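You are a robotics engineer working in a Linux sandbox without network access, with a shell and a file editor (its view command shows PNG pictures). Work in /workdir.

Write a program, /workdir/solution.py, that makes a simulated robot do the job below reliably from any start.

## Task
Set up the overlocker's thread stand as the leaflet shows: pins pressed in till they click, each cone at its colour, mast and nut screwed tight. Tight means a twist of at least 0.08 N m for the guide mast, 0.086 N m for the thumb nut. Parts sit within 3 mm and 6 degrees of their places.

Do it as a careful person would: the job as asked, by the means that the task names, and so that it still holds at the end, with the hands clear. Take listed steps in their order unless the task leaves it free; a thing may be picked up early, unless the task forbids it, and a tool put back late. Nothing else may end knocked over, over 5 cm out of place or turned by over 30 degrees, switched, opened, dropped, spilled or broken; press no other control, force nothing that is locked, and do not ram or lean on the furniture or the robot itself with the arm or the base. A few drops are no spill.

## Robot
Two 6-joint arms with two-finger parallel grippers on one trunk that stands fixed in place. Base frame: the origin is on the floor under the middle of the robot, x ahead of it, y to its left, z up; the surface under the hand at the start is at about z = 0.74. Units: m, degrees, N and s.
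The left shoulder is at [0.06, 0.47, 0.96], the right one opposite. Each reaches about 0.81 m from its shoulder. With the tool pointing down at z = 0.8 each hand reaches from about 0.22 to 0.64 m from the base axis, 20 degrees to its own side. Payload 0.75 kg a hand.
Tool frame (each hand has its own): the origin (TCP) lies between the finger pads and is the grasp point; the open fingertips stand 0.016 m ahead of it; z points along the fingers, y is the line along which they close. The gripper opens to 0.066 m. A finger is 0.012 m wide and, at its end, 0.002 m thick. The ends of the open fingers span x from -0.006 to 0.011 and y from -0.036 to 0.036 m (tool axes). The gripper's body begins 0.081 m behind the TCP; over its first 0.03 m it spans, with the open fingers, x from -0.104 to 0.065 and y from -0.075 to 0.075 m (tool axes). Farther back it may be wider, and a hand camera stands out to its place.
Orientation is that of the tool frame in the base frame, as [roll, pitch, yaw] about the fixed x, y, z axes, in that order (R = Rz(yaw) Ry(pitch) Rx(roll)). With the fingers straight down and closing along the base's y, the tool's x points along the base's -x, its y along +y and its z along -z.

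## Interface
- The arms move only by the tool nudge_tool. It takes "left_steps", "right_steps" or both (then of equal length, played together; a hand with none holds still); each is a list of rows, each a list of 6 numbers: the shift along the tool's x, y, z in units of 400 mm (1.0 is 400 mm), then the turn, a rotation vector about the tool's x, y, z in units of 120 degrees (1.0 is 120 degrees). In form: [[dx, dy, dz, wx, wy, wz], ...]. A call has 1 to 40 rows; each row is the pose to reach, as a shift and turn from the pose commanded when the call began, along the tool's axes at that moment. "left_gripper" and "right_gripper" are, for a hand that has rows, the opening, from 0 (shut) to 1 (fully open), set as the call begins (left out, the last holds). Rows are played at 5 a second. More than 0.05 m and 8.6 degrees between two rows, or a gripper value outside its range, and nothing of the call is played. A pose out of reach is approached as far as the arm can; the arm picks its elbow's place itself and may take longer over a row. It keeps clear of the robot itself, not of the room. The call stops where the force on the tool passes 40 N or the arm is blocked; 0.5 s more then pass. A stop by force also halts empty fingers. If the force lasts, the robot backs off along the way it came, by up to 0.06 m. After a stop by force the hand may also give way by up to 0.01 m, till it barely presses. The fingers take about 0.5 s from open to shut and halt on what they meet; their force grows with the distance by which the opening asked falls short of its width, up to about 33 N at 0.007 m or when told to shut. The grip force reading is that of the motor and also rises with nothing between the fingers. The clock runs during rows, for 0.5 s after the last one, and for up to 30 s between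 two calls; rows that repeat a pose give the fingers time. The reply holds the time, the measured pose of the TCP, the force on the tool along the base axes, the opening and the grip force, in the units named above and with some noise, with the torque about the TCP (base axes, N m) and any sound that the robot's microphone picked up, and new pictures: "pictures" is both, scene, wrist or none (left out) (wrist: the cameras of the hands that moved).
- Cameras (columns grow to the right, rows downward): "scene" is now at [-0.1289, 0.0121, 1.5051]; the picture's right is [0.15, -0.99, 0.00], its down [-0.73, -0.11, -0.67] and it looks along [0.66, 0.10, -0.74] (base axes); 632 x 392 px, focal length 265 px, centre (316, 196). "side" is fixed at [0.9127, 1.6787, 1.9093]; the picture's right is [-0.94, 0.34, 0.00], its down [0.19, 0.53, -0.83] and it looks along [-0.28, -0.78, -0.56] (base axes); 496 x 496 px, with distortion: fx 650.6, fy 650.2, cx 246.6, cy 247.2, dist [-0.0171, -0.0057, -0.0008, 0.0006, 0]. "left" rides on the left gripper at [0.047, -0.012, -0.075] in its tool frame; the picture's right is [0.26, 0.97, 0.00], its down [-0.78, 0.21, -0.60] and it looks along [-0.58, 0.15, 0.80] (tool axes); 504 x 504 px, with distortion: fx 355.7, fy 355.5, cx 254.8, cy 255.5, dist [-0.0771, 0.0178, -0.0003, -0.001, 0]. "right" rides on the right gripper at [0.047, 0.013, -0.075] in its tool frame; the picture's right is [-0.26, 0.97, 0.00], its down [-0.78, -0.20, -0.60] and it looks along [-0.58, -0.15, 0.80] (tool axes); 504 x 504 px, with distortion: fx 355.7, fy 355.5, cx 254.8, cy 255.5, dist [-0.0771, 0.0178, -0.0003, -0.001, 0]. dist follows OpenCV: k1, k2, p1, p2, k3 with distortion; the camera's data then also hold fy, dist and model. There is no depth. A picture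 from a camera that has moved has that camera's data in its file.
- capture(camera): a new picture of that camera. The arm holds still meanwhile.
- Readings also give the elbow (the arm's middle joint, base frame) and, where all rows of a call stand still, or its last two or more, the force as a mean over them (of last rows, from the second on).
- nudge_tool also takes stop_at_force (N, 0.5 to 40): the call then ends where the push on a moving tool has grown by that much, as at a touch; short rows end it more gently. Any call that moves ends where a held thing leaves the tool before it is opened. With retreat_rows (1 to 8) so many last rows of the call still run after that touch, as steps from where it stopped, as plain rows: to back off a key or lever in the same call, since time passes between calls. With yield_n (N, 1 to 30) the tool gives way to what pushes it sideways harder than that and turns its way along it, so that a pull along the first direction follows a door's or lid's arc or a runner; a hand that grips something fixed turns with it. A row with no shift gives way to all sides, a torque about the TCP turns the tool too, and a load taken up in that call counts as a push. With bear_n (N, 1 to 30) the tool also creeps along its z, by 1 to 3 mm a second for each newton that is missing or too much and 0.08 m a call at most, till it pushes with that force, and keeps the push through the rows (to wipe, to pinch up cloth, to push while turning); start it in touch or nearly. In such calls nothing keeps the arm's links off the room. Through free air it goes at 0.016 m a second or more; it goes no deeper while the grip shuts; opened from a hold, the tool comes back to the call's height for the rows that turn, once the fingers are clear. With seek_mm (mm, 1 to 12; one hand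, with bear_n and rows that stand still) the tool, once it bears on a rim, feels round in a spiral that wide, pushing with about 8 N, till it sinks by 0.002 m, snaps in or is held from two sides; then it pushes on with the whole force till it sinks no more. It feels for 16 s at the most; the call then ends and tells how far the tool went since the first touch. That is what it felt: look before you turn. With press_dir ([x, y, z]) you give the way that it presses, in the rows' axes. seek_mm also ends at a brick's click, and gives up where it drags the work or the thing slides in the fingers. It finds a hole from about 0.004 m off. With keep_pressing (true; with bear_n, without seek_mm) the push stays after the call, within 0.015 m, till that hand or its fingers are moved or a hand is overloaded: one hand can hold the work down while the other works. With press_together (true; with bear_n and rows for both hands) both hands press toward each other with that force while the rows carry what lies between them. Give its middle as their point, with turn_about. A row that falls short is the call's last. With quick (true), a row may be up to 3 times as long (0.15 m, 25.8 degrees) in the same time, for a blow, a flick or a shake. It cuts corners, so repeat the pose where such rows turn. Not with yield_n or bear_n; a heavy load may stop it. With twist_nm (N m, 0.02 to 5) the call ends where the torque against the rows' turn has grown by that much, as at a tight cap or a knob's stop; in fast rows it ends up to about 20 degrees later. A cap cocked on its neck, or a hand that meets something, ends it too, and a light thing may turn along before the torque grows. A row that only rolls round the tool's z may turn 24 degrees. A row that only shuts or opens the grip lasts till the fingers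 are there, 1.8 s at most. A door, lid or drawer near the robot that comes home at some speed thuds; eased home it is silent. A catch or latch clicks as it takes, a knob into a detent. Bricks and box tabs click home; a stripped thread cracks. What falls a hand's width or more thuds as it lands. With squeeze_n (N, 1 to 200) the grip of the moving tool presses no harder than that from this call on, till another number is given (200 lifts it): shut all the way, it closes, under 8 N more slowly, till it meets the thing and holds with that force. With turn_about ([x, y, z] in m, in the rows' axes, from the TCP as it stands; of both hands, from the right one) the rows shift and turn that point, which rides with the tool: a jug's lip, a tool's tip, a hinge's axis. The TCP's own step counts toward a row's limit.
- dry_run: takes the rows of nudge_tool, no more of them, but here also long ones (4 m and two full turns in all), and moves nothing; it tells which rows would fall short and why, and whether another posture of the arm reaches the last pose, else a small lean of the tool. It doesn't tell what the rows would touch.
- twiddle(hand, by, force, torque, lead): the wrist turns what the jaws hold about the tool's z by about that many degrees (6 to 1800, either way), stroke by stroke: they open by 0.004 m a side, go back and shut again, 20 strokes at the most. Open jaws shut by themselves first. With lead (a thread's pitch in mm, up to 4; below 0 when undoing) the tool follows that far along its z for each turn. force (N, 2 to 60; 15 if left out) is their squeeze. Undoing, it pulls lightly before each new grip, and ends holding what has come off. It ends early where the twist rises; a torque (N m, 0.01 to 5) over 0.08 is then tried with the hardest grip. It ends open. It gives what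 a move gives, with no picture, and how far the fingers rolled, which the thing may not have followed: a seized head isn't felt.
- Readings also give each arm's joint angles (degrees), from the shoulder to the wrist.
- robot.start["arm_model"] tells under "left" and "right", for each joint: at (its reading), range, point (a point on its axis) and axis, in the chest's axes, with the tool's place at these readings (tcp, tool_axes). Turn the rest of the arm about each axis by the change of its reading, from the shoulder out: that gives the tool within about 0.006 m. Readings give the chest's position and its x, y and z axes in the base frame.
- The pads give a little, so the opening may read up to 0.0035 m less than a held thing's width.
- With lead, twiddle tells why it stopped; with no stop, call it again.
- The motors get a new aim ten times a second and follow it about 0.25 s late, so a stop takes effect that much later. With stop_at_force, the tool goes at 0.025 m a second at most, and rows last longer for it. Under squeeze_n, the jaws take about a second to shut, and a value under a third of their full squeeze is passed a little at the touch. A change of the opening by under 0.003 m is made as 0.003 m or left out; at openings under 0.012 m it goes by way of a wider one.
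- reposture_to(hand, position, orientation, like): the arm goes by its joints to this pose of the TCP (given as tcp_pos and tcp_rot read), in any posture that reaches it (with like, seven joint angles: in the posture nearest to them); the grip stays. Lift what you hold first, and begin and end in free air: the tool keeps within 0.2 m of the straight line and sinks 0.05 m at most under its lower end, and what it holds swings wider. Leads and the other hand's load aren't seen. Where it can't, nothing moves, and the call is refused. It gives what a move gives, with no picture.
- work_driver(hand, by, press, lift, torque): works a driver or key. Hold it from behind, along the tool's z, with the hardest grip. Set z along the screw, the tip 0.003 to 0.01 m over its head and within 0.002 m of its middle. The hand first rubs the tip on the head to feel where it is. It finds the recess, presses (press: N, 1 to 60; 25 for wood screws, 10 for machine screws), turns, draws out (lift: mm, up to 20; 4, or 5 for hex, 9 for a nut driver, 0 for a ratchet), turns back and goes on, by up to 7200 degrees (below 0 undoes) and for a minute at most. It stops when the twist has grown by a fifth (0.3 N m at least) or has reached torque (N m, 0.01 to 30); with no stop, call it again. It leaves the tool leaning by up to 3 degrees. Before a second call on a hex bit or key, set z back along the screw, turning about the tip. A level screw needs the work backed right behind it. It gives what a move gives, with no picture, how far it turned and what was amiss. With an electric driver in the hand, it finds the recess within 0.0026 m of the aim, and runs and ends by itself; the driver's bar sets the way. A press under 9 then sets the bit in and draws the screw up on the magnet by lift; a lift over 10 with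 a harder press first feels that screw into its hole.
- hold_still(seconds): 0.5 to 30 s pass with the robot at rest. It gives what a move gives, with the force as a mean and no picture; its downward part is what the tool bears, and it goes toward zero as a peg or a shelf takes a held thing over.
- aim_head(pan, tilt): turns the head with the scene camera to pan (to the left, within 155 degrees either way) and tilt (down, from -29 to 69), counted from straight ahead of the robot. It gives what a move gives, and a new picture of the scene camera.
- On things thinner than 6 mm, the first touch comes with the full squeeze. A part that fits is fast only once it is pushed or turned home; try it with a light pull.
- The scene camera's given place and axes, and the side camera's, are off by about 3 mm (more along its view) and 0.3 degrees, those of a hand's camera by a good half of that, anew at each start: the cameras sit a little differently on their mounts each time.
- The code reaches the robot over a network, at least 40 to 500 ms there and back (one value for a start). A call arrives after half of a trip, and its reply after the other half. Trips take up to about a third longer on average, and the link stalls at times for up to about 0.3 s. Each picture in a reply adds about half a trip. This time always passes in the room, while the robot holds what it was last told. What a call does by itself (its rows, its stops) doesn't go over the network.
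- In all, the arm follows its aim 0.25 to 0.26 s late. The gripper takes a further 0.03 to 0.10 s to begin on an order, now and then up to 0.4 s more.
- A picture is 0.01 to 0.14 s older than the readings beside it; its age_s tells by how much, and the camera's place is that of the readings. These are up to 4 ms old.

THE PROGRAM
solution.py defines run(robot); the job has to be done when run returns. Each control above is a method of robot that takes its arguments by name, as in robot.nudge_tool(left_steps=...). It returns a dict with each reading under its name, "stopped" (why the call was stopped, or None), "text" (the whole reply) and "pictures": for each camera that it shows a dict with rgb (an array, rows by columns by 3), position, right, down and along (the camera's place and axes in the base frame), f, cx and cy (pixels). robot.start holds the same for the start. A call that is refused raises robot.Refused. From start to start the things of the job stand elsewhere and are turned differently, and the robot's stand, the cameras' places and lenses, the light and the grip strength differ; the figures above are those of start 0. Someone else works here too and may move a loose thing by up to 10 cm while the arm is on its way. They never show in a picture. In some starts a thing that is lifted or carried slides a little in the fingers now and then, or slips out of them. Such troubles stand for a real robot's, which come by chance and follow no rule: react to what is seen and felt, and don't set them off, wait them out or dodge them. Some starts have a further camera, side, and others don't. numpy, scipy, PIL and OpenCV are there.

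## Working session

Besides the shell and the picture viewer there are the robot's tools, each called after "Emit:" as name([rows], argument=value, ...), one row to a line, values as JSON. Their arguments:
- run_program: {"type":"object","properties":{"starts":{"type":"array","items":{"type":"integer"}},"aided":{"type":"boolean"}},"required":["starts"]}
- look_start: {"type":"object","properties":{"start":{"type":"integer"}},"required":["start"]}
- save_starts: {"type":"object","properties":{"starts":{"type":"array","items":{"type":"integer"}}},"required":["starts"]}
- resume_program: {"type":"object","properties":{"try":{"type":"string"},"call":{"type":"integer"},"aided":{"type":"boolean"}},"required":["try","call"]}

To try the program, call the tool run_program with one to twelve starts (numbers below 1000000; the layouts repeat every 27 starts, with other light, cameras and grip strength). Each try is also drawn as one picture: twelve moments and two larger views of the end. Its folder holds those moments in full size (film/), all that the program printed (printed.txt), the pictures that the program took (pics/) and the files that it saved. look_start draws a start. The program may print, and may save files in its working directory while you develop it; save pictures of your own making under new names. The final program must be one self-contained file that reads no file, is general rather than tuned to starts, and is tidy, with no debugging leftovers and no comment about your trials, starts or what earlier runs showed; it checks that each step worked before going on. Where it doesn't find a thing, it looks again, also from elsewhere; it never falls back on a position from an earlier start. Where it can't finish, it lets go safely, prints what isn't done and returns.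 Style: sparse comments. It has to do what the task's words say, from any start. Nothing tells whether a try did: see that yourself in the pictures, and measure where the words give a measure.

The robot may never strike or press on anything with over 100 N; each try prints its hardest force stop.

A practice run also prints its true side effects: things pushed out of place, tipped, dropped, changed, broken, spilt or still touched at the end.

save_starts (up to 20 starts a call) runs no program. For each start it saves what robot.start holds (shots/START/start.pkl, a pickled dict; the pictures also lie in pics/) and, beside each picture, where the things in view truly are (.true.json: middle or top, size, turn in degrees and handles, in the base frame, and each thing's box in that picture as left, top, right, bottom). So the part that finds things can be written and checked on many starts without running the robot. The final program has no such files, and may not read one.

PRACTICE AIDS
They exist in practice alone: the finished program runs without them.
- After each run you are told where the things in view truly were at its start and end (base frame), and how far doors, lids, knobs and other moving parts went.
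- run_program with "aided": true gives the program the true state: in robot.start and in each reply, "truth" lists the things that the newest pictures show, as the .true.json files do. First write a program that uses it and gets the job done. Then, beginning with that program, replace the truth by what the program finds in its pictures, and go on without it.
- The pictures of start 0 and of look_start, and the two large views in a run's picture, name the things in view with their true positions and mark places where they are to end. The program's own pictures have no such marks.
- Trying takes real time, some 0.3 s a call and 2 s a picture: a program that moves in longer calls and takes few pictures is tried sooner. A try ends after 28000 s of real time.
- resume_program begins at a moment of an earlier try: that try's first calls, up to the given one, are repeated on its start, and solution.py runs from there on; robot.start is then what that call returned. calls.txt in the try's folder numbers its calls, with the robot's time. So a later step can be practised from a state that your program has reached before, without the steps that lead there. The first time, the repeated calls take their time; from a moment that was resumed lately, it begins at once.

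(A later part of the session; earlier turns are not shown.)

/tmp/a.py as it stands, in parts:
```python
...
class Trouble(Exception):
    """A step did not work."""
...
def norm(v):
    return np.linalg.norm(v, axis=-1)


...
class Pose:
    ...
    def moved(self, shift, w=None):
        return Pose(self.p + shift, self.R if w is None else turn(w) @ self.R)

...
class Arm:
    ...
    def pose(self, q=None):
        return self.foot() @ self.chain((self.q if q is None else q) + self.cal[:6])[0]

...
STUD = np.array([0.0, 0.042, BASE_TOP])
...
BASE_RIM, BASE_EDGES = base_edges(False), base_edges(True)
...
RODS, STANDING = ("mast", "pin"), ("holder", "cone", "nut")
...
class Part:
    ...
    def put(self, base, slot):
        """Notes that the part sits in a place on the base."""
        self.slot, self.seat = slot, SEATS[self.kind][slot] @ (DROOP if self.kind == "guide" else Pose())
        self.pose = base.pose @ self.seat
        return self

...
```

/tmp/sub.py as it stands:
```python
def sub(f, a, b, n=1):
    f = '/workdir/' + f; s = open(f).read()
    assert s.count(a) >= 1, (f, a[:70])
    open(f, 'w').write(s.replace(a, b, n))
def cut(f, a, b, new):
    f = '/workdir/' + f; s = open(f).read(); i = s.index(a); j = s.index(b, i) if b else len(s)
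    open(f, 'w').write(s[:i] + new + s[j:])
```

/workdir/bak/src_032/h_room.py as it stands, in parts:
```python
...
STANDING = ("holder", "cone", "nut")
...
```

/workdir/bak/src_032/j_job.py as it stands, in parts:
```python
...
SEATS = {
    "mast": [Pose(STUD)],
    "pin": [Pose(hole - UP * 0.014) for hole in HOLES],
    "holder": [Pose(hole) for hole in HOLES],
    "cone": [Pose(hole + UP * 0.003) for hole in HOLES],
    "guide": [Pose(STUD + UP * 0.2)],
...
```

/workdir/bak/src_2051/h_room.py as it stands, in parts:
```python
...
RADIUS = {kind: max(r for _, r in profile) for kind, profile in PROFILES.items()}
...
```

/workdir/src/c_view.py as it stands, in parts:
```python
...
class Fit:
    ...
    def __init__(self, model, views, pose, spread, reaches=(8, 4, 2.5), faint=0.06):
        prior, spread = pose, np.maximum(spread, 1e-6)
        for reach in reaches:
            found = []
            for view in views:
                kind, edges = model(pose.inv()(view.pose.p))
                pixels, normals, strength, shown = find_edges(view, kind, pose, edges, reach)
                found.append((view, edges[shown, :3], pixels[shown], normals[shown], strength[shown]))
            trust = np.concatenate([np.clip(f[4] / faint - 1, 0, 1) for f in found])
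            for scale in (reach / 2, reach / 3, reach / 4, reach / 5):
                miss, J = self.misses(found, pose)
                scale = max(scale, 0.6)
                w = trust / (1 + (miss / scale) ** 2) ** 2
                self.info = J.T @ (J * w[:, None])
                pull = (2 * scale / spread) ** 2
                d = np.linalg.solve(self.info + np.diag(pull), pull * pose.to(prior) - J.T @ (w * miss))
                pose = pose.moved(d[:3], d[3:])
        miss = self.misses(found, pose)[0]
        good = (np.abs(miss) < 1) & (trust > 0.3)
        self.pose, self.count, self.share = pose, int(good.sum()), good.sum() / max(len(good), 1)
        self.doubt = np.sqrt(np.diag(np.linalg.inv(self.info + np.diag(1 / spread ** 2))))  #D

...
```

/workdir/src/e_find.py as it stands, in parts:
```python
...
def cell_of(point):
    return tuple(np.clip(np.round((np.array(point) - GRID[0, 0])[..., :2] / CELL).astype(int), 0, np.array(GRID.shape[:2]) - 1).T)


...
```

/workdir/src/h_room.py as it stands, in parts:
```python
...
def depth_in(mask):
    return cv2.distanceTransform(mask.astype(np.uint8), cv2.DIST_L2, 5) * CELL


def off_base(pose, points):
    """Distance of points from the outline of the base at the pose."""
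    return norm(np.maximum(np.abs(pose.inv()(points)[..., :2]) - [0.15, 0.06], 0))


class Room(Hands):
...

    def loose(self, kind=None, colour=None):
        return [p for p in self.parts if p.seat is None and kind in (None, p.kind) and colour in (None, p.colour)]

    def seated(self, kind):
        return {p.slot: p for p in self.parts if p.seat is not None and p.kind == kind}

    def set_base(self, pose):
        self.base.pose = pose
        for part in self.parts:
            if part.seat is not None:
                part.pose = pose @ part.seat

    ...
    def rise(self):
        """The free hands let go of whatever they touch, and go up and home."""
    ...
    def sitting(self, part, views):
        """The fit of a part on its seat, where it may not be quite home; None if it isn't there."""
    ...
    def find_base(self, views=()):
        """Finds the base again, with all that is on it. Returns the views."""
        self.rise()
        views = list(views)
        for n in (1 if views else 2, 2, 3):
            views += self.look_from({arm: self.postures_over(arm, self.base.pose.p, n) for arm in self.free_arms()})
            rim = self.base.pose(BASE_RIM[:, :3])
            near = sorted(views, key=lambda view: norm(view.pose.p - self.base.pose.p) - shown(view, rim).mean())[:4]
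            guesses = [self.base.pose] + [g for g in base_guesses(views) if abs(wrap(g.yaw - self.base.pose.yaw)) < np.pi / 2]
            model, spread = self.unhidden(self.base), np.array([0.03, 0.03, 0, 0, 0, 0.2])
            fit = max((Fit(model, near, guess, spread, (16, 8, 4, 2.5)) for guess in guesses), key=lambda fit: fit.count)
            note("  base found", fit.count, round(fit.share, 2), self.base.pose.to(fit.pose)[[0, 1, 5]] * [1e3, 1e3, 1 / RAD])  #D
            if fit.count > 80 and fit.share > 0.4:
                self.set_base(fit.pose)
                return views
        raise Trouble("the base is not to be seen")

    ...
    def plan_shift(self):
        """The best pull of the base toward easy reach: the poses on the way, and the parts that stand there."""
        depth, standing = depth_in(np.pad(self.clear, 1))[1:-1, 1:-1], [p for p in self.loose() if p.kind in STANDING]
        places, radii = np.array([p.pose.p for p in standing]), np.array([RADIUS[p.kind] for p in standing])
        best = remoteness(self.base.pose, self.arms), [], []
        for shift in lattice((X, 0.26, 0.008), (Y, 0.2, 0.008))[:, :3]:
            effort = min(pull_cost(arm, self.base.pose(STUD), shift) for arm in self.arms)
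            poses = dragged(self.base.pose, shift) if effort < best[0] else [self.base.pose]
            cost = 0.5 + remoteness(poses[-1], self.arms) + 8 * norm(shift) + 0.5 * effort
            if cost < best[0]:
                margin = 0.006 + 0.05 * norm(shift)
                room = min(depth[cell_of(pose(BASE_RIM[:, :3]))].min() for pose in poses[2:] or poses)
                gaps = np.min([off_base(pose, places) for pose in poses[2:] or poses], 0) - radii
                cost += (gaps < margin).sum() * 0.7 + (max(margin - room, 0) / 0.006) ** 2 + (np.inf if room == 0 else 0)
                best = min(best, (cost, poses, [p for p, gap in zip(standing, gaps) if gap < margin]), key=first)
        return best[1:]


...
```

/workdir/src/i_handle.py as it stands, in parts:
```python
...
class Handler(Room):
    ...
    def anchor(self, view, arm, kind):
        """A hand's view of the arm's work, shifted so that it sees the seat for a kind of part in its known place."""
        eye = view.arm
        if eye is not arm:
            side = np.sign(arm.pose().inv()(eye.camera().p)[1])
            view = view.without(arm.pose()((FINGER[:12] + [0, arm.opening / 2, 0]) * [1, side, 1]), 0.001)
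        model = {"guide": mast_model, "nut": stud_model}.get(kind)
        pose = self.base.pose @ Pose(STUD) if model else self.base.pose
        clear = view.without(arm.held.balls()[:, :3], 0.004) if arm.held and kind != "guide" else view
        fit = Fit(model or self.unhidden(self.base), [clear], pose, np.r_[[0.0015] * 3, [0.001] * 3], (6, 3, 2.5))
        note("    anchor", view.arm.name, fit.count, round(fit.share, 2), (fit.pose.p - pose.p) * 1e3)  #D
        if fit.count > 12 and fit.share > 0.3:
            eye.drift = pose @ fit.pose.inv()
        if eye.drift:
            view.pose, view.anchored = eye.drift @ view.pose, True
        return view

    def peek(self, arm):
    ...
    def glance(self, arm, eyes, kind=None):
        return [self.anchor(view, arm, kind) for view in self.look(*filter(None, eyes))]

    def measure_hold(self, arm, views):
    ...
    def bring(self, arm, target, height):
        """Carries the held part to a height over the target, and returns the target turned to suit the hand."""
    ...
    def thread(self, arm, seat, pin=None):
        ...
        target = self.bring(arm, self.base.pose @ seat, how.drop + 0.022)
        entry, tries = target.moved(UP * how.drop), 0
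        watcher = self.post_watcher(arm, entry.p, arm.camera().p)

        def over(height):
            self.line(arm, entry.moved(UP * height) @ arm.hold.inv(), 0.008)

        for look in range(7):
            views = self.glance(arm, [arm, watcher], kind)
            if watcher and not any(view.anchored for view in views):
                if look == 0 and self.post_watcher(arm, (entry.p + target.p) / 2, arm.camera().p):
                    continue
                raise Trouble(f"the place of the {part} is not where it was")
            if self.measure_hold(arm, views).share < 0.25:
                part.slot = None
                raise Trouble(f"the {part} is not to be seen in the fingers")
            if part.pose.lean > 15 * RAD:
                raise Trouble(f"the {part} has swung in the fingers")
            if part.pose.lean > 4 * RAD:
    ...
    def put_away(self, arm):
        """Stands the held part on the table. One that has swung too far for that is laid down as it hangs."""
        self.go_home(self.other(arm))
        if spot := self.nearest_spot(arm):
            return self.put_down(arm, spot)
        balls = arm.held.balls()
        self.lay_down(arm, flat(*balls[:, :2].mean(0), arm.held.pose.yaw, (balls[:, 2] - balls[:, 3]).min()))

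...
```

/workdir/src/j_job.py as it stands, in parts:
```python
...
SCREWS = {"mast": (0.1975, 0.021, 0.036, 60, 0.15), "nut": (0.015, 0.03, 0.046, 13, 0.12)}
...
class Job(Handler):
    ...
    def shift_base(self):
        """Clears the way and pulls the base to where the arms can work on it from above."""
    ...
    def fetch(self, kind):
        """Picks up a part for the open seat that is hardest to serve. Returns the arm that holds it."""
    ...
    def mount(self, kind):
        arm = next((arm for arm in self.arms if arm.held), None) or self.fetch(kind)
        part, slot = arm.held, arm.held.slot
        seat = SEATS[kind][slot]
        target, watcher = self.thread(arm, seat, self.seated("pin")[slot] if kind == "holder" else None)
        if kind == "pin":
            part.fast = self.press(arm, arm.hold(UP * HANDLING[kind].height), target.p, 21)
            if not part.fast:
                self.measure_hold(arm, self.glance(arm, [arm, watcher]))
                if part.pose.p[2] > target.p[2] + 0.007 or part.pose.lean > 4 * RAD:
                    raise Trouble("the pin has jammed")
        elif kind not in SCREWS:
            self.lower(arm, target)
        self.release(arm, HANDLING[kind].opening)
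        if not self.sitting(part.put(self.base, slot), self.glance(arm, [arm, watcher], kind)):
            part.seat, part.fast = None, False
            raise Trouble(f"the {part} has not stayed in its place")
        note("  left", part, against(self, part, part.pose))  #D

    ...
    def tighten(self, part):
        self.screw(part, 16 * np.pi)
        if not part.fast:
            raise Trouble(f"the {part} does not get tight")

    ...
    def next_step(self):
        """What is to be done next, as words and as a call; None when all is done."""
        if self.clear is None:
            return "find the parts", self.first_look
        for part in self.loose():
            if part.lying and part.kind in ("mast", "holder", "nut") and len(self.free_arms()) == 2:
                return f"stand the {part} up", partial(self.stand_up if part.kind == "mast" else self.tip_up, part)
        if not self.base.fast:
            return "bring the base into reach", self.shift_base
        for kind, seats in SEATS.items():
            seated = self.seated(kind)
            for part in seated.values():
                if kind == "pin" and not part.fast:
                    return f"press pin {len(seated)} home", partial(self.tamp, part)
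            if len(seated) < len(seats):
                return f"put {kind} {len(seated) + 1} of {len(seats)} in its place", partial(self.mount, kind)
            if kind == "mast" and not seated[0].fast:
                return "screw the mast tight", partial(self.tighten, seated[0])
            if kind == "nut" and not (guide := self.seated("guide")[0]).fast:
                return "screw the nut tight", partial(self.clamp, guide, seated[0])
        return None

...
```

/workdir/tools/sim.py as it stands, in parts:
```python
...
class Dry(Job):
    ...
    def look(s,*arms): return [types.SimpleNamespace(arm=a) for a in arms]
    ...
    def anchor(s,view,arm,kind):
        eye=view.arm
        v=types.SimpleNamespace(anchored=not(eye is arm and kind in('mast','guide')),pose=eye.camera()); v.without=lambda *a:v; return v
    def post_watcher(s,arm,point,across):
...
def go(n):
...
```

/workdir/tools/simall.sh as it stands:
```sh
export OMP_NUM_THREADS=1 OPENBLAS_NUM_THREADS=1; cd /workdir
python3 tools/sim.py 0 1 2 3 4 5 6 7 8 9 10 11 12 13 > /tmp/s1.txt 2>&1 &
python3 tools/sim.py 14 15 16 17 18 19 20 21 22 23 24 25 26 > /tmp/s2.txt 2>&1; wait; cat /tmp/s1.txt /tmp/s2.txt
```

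```bash
cd /workdir && python3 - <<'E'
import sys; sys.path.insert(0,'tools')
from sub import sub
sub('src/c_view.py','''        self.pose, self.count, self.share = pose, int(good.sum()), good.sum() / max(len(good), 1)
''','''        self.pose, self.count, self.sought = pose, int(good.sum()), len(good)
        self.share = self.count / max(self.sought, 1)
''')
sub('src/i_handle.py','''        """A hand's view of the arm's work, shifted so that it sees the seat for a kind of part in its known place."""
''','''        """A hand's view of the arm's work, shifted so that it sees the seat for a kind of part in its known place; and that fit."""
''')
sub('src/i_handle.py','''            view.pose, view.anchored = eye.drift @ view.pose, True
        return view
''','''            view.pose, view.anchored = eye.drift @ view.pose, True
        return view, fit
''')
sub('src/i_handle.py','''        return [self.anchor(view, arm, kind) for view in self.look(*filter(None, eyes))]
''','''        """Anchored views from the eyes. Where two of them miss the base's edges, it has been moved."""
        views, fits = zip(*[self.anchor(view, arm, kind) for view in self.look(*filter(None, eyes))])
        found, sought = sum(fit.count for fit in fits), sum(fit.sought for fit in fits)
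        if kind in (*RODS, "holder", "cone") and len(views) > 1 and sought > 80 and found < 0.08 * sought:
            raise Trouble("the base is not where it was")
        return list(views)
''')
sub('src/j_job.py','''        if not self.sitting(part.put(self.base, slot), self.glance(arm, [arm, watcher], kind)):
''','''        views = self.glance(arm, [arm, watcher], kind)
        if not self.sitting(part.put(self.base, slot), views):
''')
sub('src/h_room.py','''                self.set_base(fit.pose)
                return views
''','''                self.base.fast &= norm(fit.pose.p - self.base.pose.p) < 0.015
                self.set_base(fit.pose)
                return views
''')
sub('src/h_room.py','''        depth, standing = depth_in(np.pad(self.clear, 1))[1:-1, 1:-1], [p for p in self.loose() if p.kind in STANDING]
''','''        depth = depth_in(np.pad(self.clear, 1))[1:-1, 1:-1]
        standing = [p for p in self.loose() if p.kind in STANDING or p.kind in RODS and self.clear[cell_of(p.pose.p)]]
''')
sub('src/j_job.py','''        if not self.base.fast:
''','''        if not (self.base.fast or self.seated("mast")):
''')
sub('src/j_job.py','''                break
            lane = ''','''                break
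            if arm := self.laden_arm():
                self.put_away(arm)
                continue
            lane = ''')
sub('src/j_job.py','''next((arm for arm in self.arms if arm.held), None) or self.fetch(kind)''','''self.laden_arm() or self.fetch(kind)''')
sub('src/h_room.py','''    def loose(self, kind=None''','''    def laden_arm(self):
        return next((arm for arm in self.arms if arm.held), None)

    def loose(self, kind=None''')
sub('tools/sim.py','''v.without=lambda *a:v; return v''','''v.without=lambda *a:v; return v,types.SimpleNamespace(count=99,sought=99)''')
E
grep -n "anchor(" src/*.py; cat > /tmp/late.py <<'E'
import sys; sys.path.insert(0,'/workdir/tools')
import sim
from sim import *
def whole(J):
    J.shift_base()
    arm=J.fetch('mast'); J.bring(arm,J.base.pose@SEATS['mast'][0],0.036)
    J.rise(); J.bring(arm, Pose((0.42, 0.38 * arm.side, 0.92)), 0.01)
    for _ in range(200):
        a=rng.uniform(-1.5,0.3); P=J.base.pose.moved(np.r_[np.cos(a),np.sin(a),0]*rng.uniform(.05,.1))
        if J.clear[cell_of(P(BASE_RIM[:,:3]))].all() and min(off_base(P,p.pose.p)-RADIUS[p.kind] for p in J.loose() if p.kind in STANDING)>.005: break
    else: print('no move'); return
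    J.set_base(P); J.base.fast=False; print('moved %.2f/%.2f'%tuple(norm((P(STUD)-a.shoulder)[:2]) for a in J.arms),end=' ')
    J.shift_base(); J.mount('mast'); J.width=SCREWS['mast'][1]; J.tighten(J.seated('mast')[0])
sim.whole=whole; rng=np.random.default_rng(0)
for n in sys.argv[1:]: go(int(n))
E
(python3 /tmp/late.py 0 1 4 5 7 12 16 18 20 > /tmp/l1.txt 2>&1 & python3 /tmp/late.py 2 3 6 8 11 17 21 24 25 > /tmp/l2.txt 2>&1; wait); cat /tmp/l1.txt /tmp/l2.txt | cut -c1-220
```

```text
src/i_handle.py:147:    def anchor(self, view, arm, kind):
src/i_handle.py:180:        views, fits = zip(*[self.anchor(view, arm, kind) for view in self.look(*filter(None, eyes))])
moved 0.55/0.72 0 0.50/0.74 D0l6cm m1l35/101 D0l5cm m1l35/84/75   6s
moved 0.63/0.47 1 0.58/0.51 Ah4l5 Ah5l25 An3r25 D13l16cm m2r55/114 D2l6cm m1r35/92/76   20s
moved 0.58/0.69 4 0.49/0.67 Ah0l15 D1l10cm m1l35/71 Am2l35 Ah1l5 D1l9cm m1l35/89/60 ['mast']  20s
moved 0.58/0.70 5 0.49/0.73 D0l6cm m1l35/122 Am2l35 D1l10cm m1l35/92/60 ['mast']  12s
moved 0.53/0.65 7 0.49/0.63 Ah5r5 D5l18cm m1l35/91 D1l5cm m1l35/93/90   5s
moved 0.57/0.64 12 0.49/0.69 Ah0l15 Ah3r15 D4l14cm m1l35/104 D0l8cm m1l35/86/75   10s
Traceback (most recent call last):
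  File "/tmp/late.py", line 15, in <module>
    for n in sys.argv[1:]: go(int(n))
                           ~~^^^^^^^^
  File "/workdir/tools/sim.py", line 50, in go
    J=room(n); J.__class__=Dry; J.reply={'clock':0,'text':'snap','stopped':None,'left_moment':[0,0,1],'right_moment':[0,0,1],'left_grasp_force':0,'right_grasp_force':0}; J.maxq=0; J.blind=[]; J.aside=False
  File "/workdir/tools/rooms.py", line 8, in room
    r=load(fs[-1] if fs else f'/tmp/room{s}.pkl'); r.__class__=Job
  File "/workdir/src/dev.py", line 30, in load
    _register(); return pickle.load(open(name, 'rb'))
                        ~~~~~~~~~~~^^^^^^^^^^^^^^^^^^
AttributeError: Can't get attribute 'Forced' on <module 'sol'>
moved 0.55/0.72 2 0.49/0.73 Ah0l15 D2l12cm m1l35/121 D0l6cm m1l35/83/75   10s
moved 0.61/0.57 3 0.56/0.59 Ah0r15 Ah0r5 D7l14cm m1l45/78 D2l5cm m1l35/94/90   29s
moved 0.64/0.55 6 0.59/0.49 Ah0l15 An3r25 D7l13cm m1l35/90 D3r10cm m1l35/95/90   19s
moved 0.54/0.64 8 0.49/0.69 Ah4r35 Ah5l25 D4r15cm Ah0l15 Ah0l15 D4l19cm D1l2cm m1l45/78 D1l6cm m1l35/88/60   11s
moved 0.58/0.65 11 0.49/0.66 Ah0l5 Ah1l15 D6l17cm D0l1cm m1l35/106 D1l9cm m2l35/98/60   12s
Traceback (most recent call last):
  File "/tmp/late.py", line 15, in <module>
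    for n in sys.argv[1:]: go(int(n))
                           ~~^^^^^^^^
  File "/workdir/tools/sim.py", line 50, in go
    J=room(n); J.__class__=Dry; J.reply={'clock':0,'text':'snap','stopped':None,'left_moment':[0,0,1],'right_moment':[0,0,1],'left_grasp_force':0,'right_grasp_force':0}; J.maxq=0; J.blind=[]; J.aside=False
  File "/workdir/tools/rooms.py", line 8, in room
    r=load(fs[-1] if fs else f'/tmp/room{s}.pkl'); r.__class__=Job
  File "/workdir/src/dev.py", line 30, in load
    _register(); return pickle.load(open(name, 'rb'))
                        ~~~~~~~~~~~^^^^^^^^^^^^^^^^^^
AttributeError: Can't get attribute 'Forced' on <module 'sol'>
```

```bash
cd /workdir && ls && cat build.sh && wc -l src/*.py && md5sum solution.py && cat tools/j1.py && cat src/dev.py
```

```text
bak
build.sh
o.sh
oo.sh
pics
runs
shots
solution.py
src
st.sh
start0
tools
v
#!/bin/bash
# no args: final (lines ending in #D stripped); args: dev build with experiment files
cd /workdir
if [ -z "$1" ]; then cat src/[a-z]_*.py | grep -v '#D$' > solution.py; else cat src/[a-z]_*.py src/dev.py "$@" > solution.py; fi
python3 -m py_compile solution.py && rm -rf __pycache__
   124 src/a_geom.py
   223 src/b_arm.py
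   222 src/c_view.py
   175 src/d_parts.py
   121 src/dev.py
   238 src/e_find.py
   192 src/f_plan.py
   103 src/g_hands.py
   364 src/h_room.py
   429 src/i_handle.py
   293 src/j_job.py
  2484 total
3de1498e2ca88de4dad5f9e5f7b08a22  solution.py
def main(robot):
    J = Job(robot) if not robot.start['clock'] > 1 else resume(robot)
    loop(J); judge(J); J.leave()
import pickle, os, time, traceback
np.set_printoptions(suppress=True, linewidth=200, precision=2)
class Rec:
    def __init__(s, robot):
        s._r = robot; s.start = robot.start; s.Refused = robot.Refused; s.n = 0; s.truth = []; s.tbase = None
    def __getattr__(s, name):
        f = getattr(s._r, name)
        def g(**kw):
            r = f(**kw); s.n += 1
            if r.get('truth') and r.get('pictures'):
                s.truth = r['truth']
                for t in r['truth']:
                    if t['name'] == 'stand base': s.tbase = t
            if heard(r): say('    HEARD', s.n, heard(r))
            return r
        return g
_out = open('out.txt', 'w')
def say(*a): print(*a, file=_out, flush=True)
note = say
def truth_of(reply, name): return [t for t in reply['truth'] if t['name'] == name]
import sys, types
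def _register():
    m = sys.modules.get('sol') or types.ModuleType('sol'); sys.modules['sol'] = m
    for k, v in list(globals().items()):
        if isinstance(v, (type, types.FunctionType)) and v.__module__ in (__name__, 'sol'):
            v.__module__ = 'sol'; setattr(m, k, v)
def dump(obj, name):
    _register(); pickle.dump(obj, open(name, 'wb'))
def load(name):
    _register(); return pickle.load(open(name, 'rb'))
View.__getstate__ = lambda s: dict(s.__dict__, maps={})
Hands.__getstate__ = lambda s: dict(s.__dict__, robot=None)
def tr(robot, *names):
    out = {}
    for cam in ('scene', 'side'):
        try: r = robot.capture(camera=cam)
        except Exception: continue
        for t in r['truth']:
            if not names or t['name'] in names: out[(t['name'], tuple(t['centre']))] = (t['name'], t['centre'], t['yaw'], t['tilt'])
        if len(names) == 1 and out: break
    return list(out.values())
def brief(r, n):
    return f"t={r['clock']} F={r[n+'_contact_force']} M={r[n+'_moment']} op={r[n+'_opening']} gf={r[n+'_grasp_force']} stop={r['stopped']} " + ' | '.join(l for l in r['text'].split('\n') if not l.startswith(('left_', 'right_', 'clock', 'chest', 'head')))
def run(robot):
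    robot = Rec(robot)
    try: main(robot)
    except Exception: say(traceback.format_exc()); print('EXC')
NAME = {'pin': 'spool pin', 'mast': 'guide mast', 'holder': 'cone holder', 'cone': 'overlock cone', 'nut': 'thumb nut', 'guide': 'thread guide', 'base': 'stand base'}
def heard(r):
    return ' | '.join(l for l in r['text'].split('\n') if l and 'joints allow' not in l and 'stops so far' not in l and not l.startswith(('left_', 'right_', 'left : [', 'right : [', 'clock', 'chest', 'head', 'taken', 'pictures')))
def against(job, part, pose):
    """truth minus mine: centre xy, foot z, true tilt"""
    rb = job.robot
    if not rb.tbase: return ''
    G = job.base.pose @ flat(*rb.tbase['centre'][:2], rb.tbase['yaw'] * RAD).inv()
    c = pose([0, -0.027, 0.006]) if part.kind == 'guide' else pose(UP * PROFILES[part.kind][-1][0] / 2)
    T = [t for t in rb.truth if t['name'] == NAME[part.kind]]
    if not T: return 'T:none'
    t = min(T, key=lambda t: norm(G(t['centre']) - c))
    d = (G(t['centre']) - c) * 1e3
    return 'T:%.1f,%.1f,z%.1f,tilt%s/%.1f' % (d[0], d[1], d[2], t['tilt'], pose.lean / RAD) + (' yaw%.0f' % (wrap((t['yaw'] - rb.tbase['yaw']) * RAD) / RAD) if part.kind == 'guide' else '')
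_kept = [0]
def keep(job, tag, part, views, fit):
    _kept[0] += 1
    dump((tag, copy(part), views, fit), 'k%03d.pkl' % _kept[0]); say('    kept', _kept[0])
def checkpoint(job, name):
    job.calls = job.robot.n
    open('ck_%s.txt' % name, 'w').write(str(job.reply['clock'])); dump(job, 'ck_%s.pkl' % name); say('CHECKPOINT', name, job.robot.n, job.reply['clock'])
def restore(robot, path):
    job = load('/workdir/runs/' + path); job.robot = robot; robot.n = job.calls
    return job
Hands.__getstate__ = lambda s: dict(s.__dict__, robot=None, reply={k: v for k, v in s.reply.items() if k != 'pictures'})
Arm.drift = None
Arm.wound = np.zeros(6)
Arm.failed = ()
Part.fast = False; Part.turns = 0
Hands.snaps = 0
def resume(robot):
    import glob
    for f in sorted(glob.glob('/workdir/runs/*/ck_*.pkl'), reverse=True):
        t = f[:-4] + '.txt'
        if os.path.exists(t) and not -0.2 < robot.start['clock'] - float(open(t).read()) < 1.6: continue
        J = load(f)
        if -0.2 < robot.start['clock'] - J.reply['clock'] < 1.6 and norm(np.array(J.reply['left_tcp_pos']) - robot.start.get('left_tcp_pos', J.reply['left_tcp_pos'])) < 0.002:
            for p in J.seated('guide').values():
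                if not J.seated('nut'): p.seat = SEATS['guide'][0] @ DROOP
            for a in J.arms: a.failed = list(a.failed)
            if not hasattr(J, 'rack'): J.rack = np.array([p.pose.p for p in load(os.path.dirname(f) + '/ck_look.pkl').parts if p.kind in RODS])
            J.set_base(J.base.pose); say('RESUMED', f); J.robot = robot; robot.n = J.calls
            return J
    raise RuntimeError('no checkpoint at %s' % robot.start['clock'])
def judge(J):
    rb = J.robot; T = {}
    for cam in ('left', 'right', 'scene', 'side'):
        try: r = rb.capture(camera=cam)
        except Exception: continue
        for t in r.get('truth', []): T[(t['name'], tuple(t['centre']))] = t
    b = rb.tbase
    if not b: return
    B = flat(*b['centre'][:2], b['yaw'] * RAD).inv(); out = []
    for t in sorted(T.values(), key=lambda t: t['name']):
        if t['name'] == 'stand base': continue
        kind = [k for k, v in NAME.items() if v == t['name']]
        if not kind: continue
        kind = kind[0]; c = B(t['centre']); mid = [0, -0.027, 0.006] if kind == 'guide' else UP * PROFILES[kind][-1][0] / 2
        d = min((c - s(mid) for s in SEATS[kind]), key=norm) * 1e3
        out.append('%s%.0f,%.0f,%.0f/%d' % (kind[0], *d, t['tilt']) + ('y%.0f' % (wrap((t['yaw'] - b['yaw']) * RAD) / RAD) if kind == 'guide' else ''))
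    say('JUDGE', ' '.join(out))
def loop(J, upset=False, limit=4, until=None):
    failures = Counter()
    while step := J.next_step():
        try:
            if upset: say('RECOVER'); J.recover(); upset = False; checkpoint(J, 'rec%d' % J.robot.n); continue
            if until and until(step[0]): return
            say('STEP', step[0]); step[1](); w = step[0].split()
            checkpoint(J, 'look' if w[0] == 'find' else 'shift' if w[0] == 'bring' else w[2] + 'T' if w[0] == 'screw' else 'tamp' + w[2] if w[0] == 'press' else w[0] if w[0] in ('set', 'check') else 'up%d' % J.robot.n if w[0] == 'stand' else w[1] + w[2])
        except (Trouble, J.robot.Refused) as t:
            say('TROUBLE', step[0], ':', t, '@', '/'.join(f.name for f in traceback.extract_tb(t.__traceback__)[1:]), J.robot.n); upset = True; failures[step[0]] += 1
            for arm in J.arms: arm.failed.append(arm.pose())
            if failures[step[0]] > limit: say('GIVEUP'); break
    else: say('DONE', J.reply['clock'])
```

```bash
cd /workdir && diff -r bak/src_082 src | grep -v '^Only' | head -220; ls runs | tail -20
```

```text
diff -r bak/src_082/c_view.py src/c_view.py
206c206,207
<         self.pose, self.count, self.share = pose, int(good.sum()), good.sum() / max(len(good), 1)
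---
>         self.pose, self.count, self.sought = pose, int(good.sum()), len(good)
>         self.share = self.count / max(self.sought, 1)
diff -r bak/src_082/h_room.py src/h_room.py
30a31,33
>     def laden_arm(self):
>         return next((arm for arm in self.arms if arm.held), None)
> 
214a218
>                 self.base.fast &= norm(fit.pose.p - self.base.pose.p) < 0.015
319c323,324
<         depth, standing = depth_in(np.pad(self.clear, 1))[1:-1, 1:-1], [p for p in self.loose() if p.kind in STANDING]
---
>         depth = depth_in(np.pad(self.clear, 1))[1:-1, 1:-1]
>         standing = [p for p in self.loose() if p.kind in STANDING or p.kind in RODS and self.clear[cell_of(p.pose.p)]]
diff -r bak/src_082/i_handle.py src/i_handle.py
148c148
<         """A hand's view of the arm's work, shifted so that it sees the seat for a kind of part in its known place."""
---
>         """A hand's view of the arm's work, shifted so that it sees the seat for a kind of part in its known place; and that fit."""
162c162
<         return view
---
>         return view, fit
179c179,184
<         return [self.anchor(view, arm, kind) for view in self.look(*filter(None, eyes))]
---
>         """Anchored views from the eyes. Where two of them miss the base's edges, it has been moved."""
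>         views, fits = zip(*[self.anchor(view, arm, kind) for view in self.look(*filter(None, eyes))])
>         found, sought = sum(fit.count for fit in fits), sum(fit.sought for fit in fits)
>         if kind in (*RODS, "holder", "cone") and len(views) > 1 and sought > 80 and found < 0.08 * sought:
>             raise Trouble("the base is not where it was")
>         return list(views)
diff -r bak/src_082/j_job.py src/j_job.py
22a23,25
>             if arm := self.laden_arm():
>                 self.put_away(arm)
>                 continue
60c63
<         arm = next((arm for arm in self.arms if arm.held), None) or self.fetch(kind)
---
>         arm = self.laden_arm() or self.fetch(kind)
73c76,77
<         if not self.sitting(part.put(self.base, slot), self.glance(arm, [arm, watcher], kind)):
---
>         views = self.glance(arm, [arm, watcher], kind)
>         if not self.sitting(part.put(self.base, slot), views):
234c238
<         if not self.base.fast:
---
>         if not (self.base.fast or self.seated("mast")):
078_start3
078_start9
079_start116
079_start117
079_start118
079_start119
079_start120
079_start121
079_start122
079_start123
080_start117
081_start117
082_start124
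082_start125
082_start126
082_start127
082_start128
082_start129
082_start130
082_start131
```

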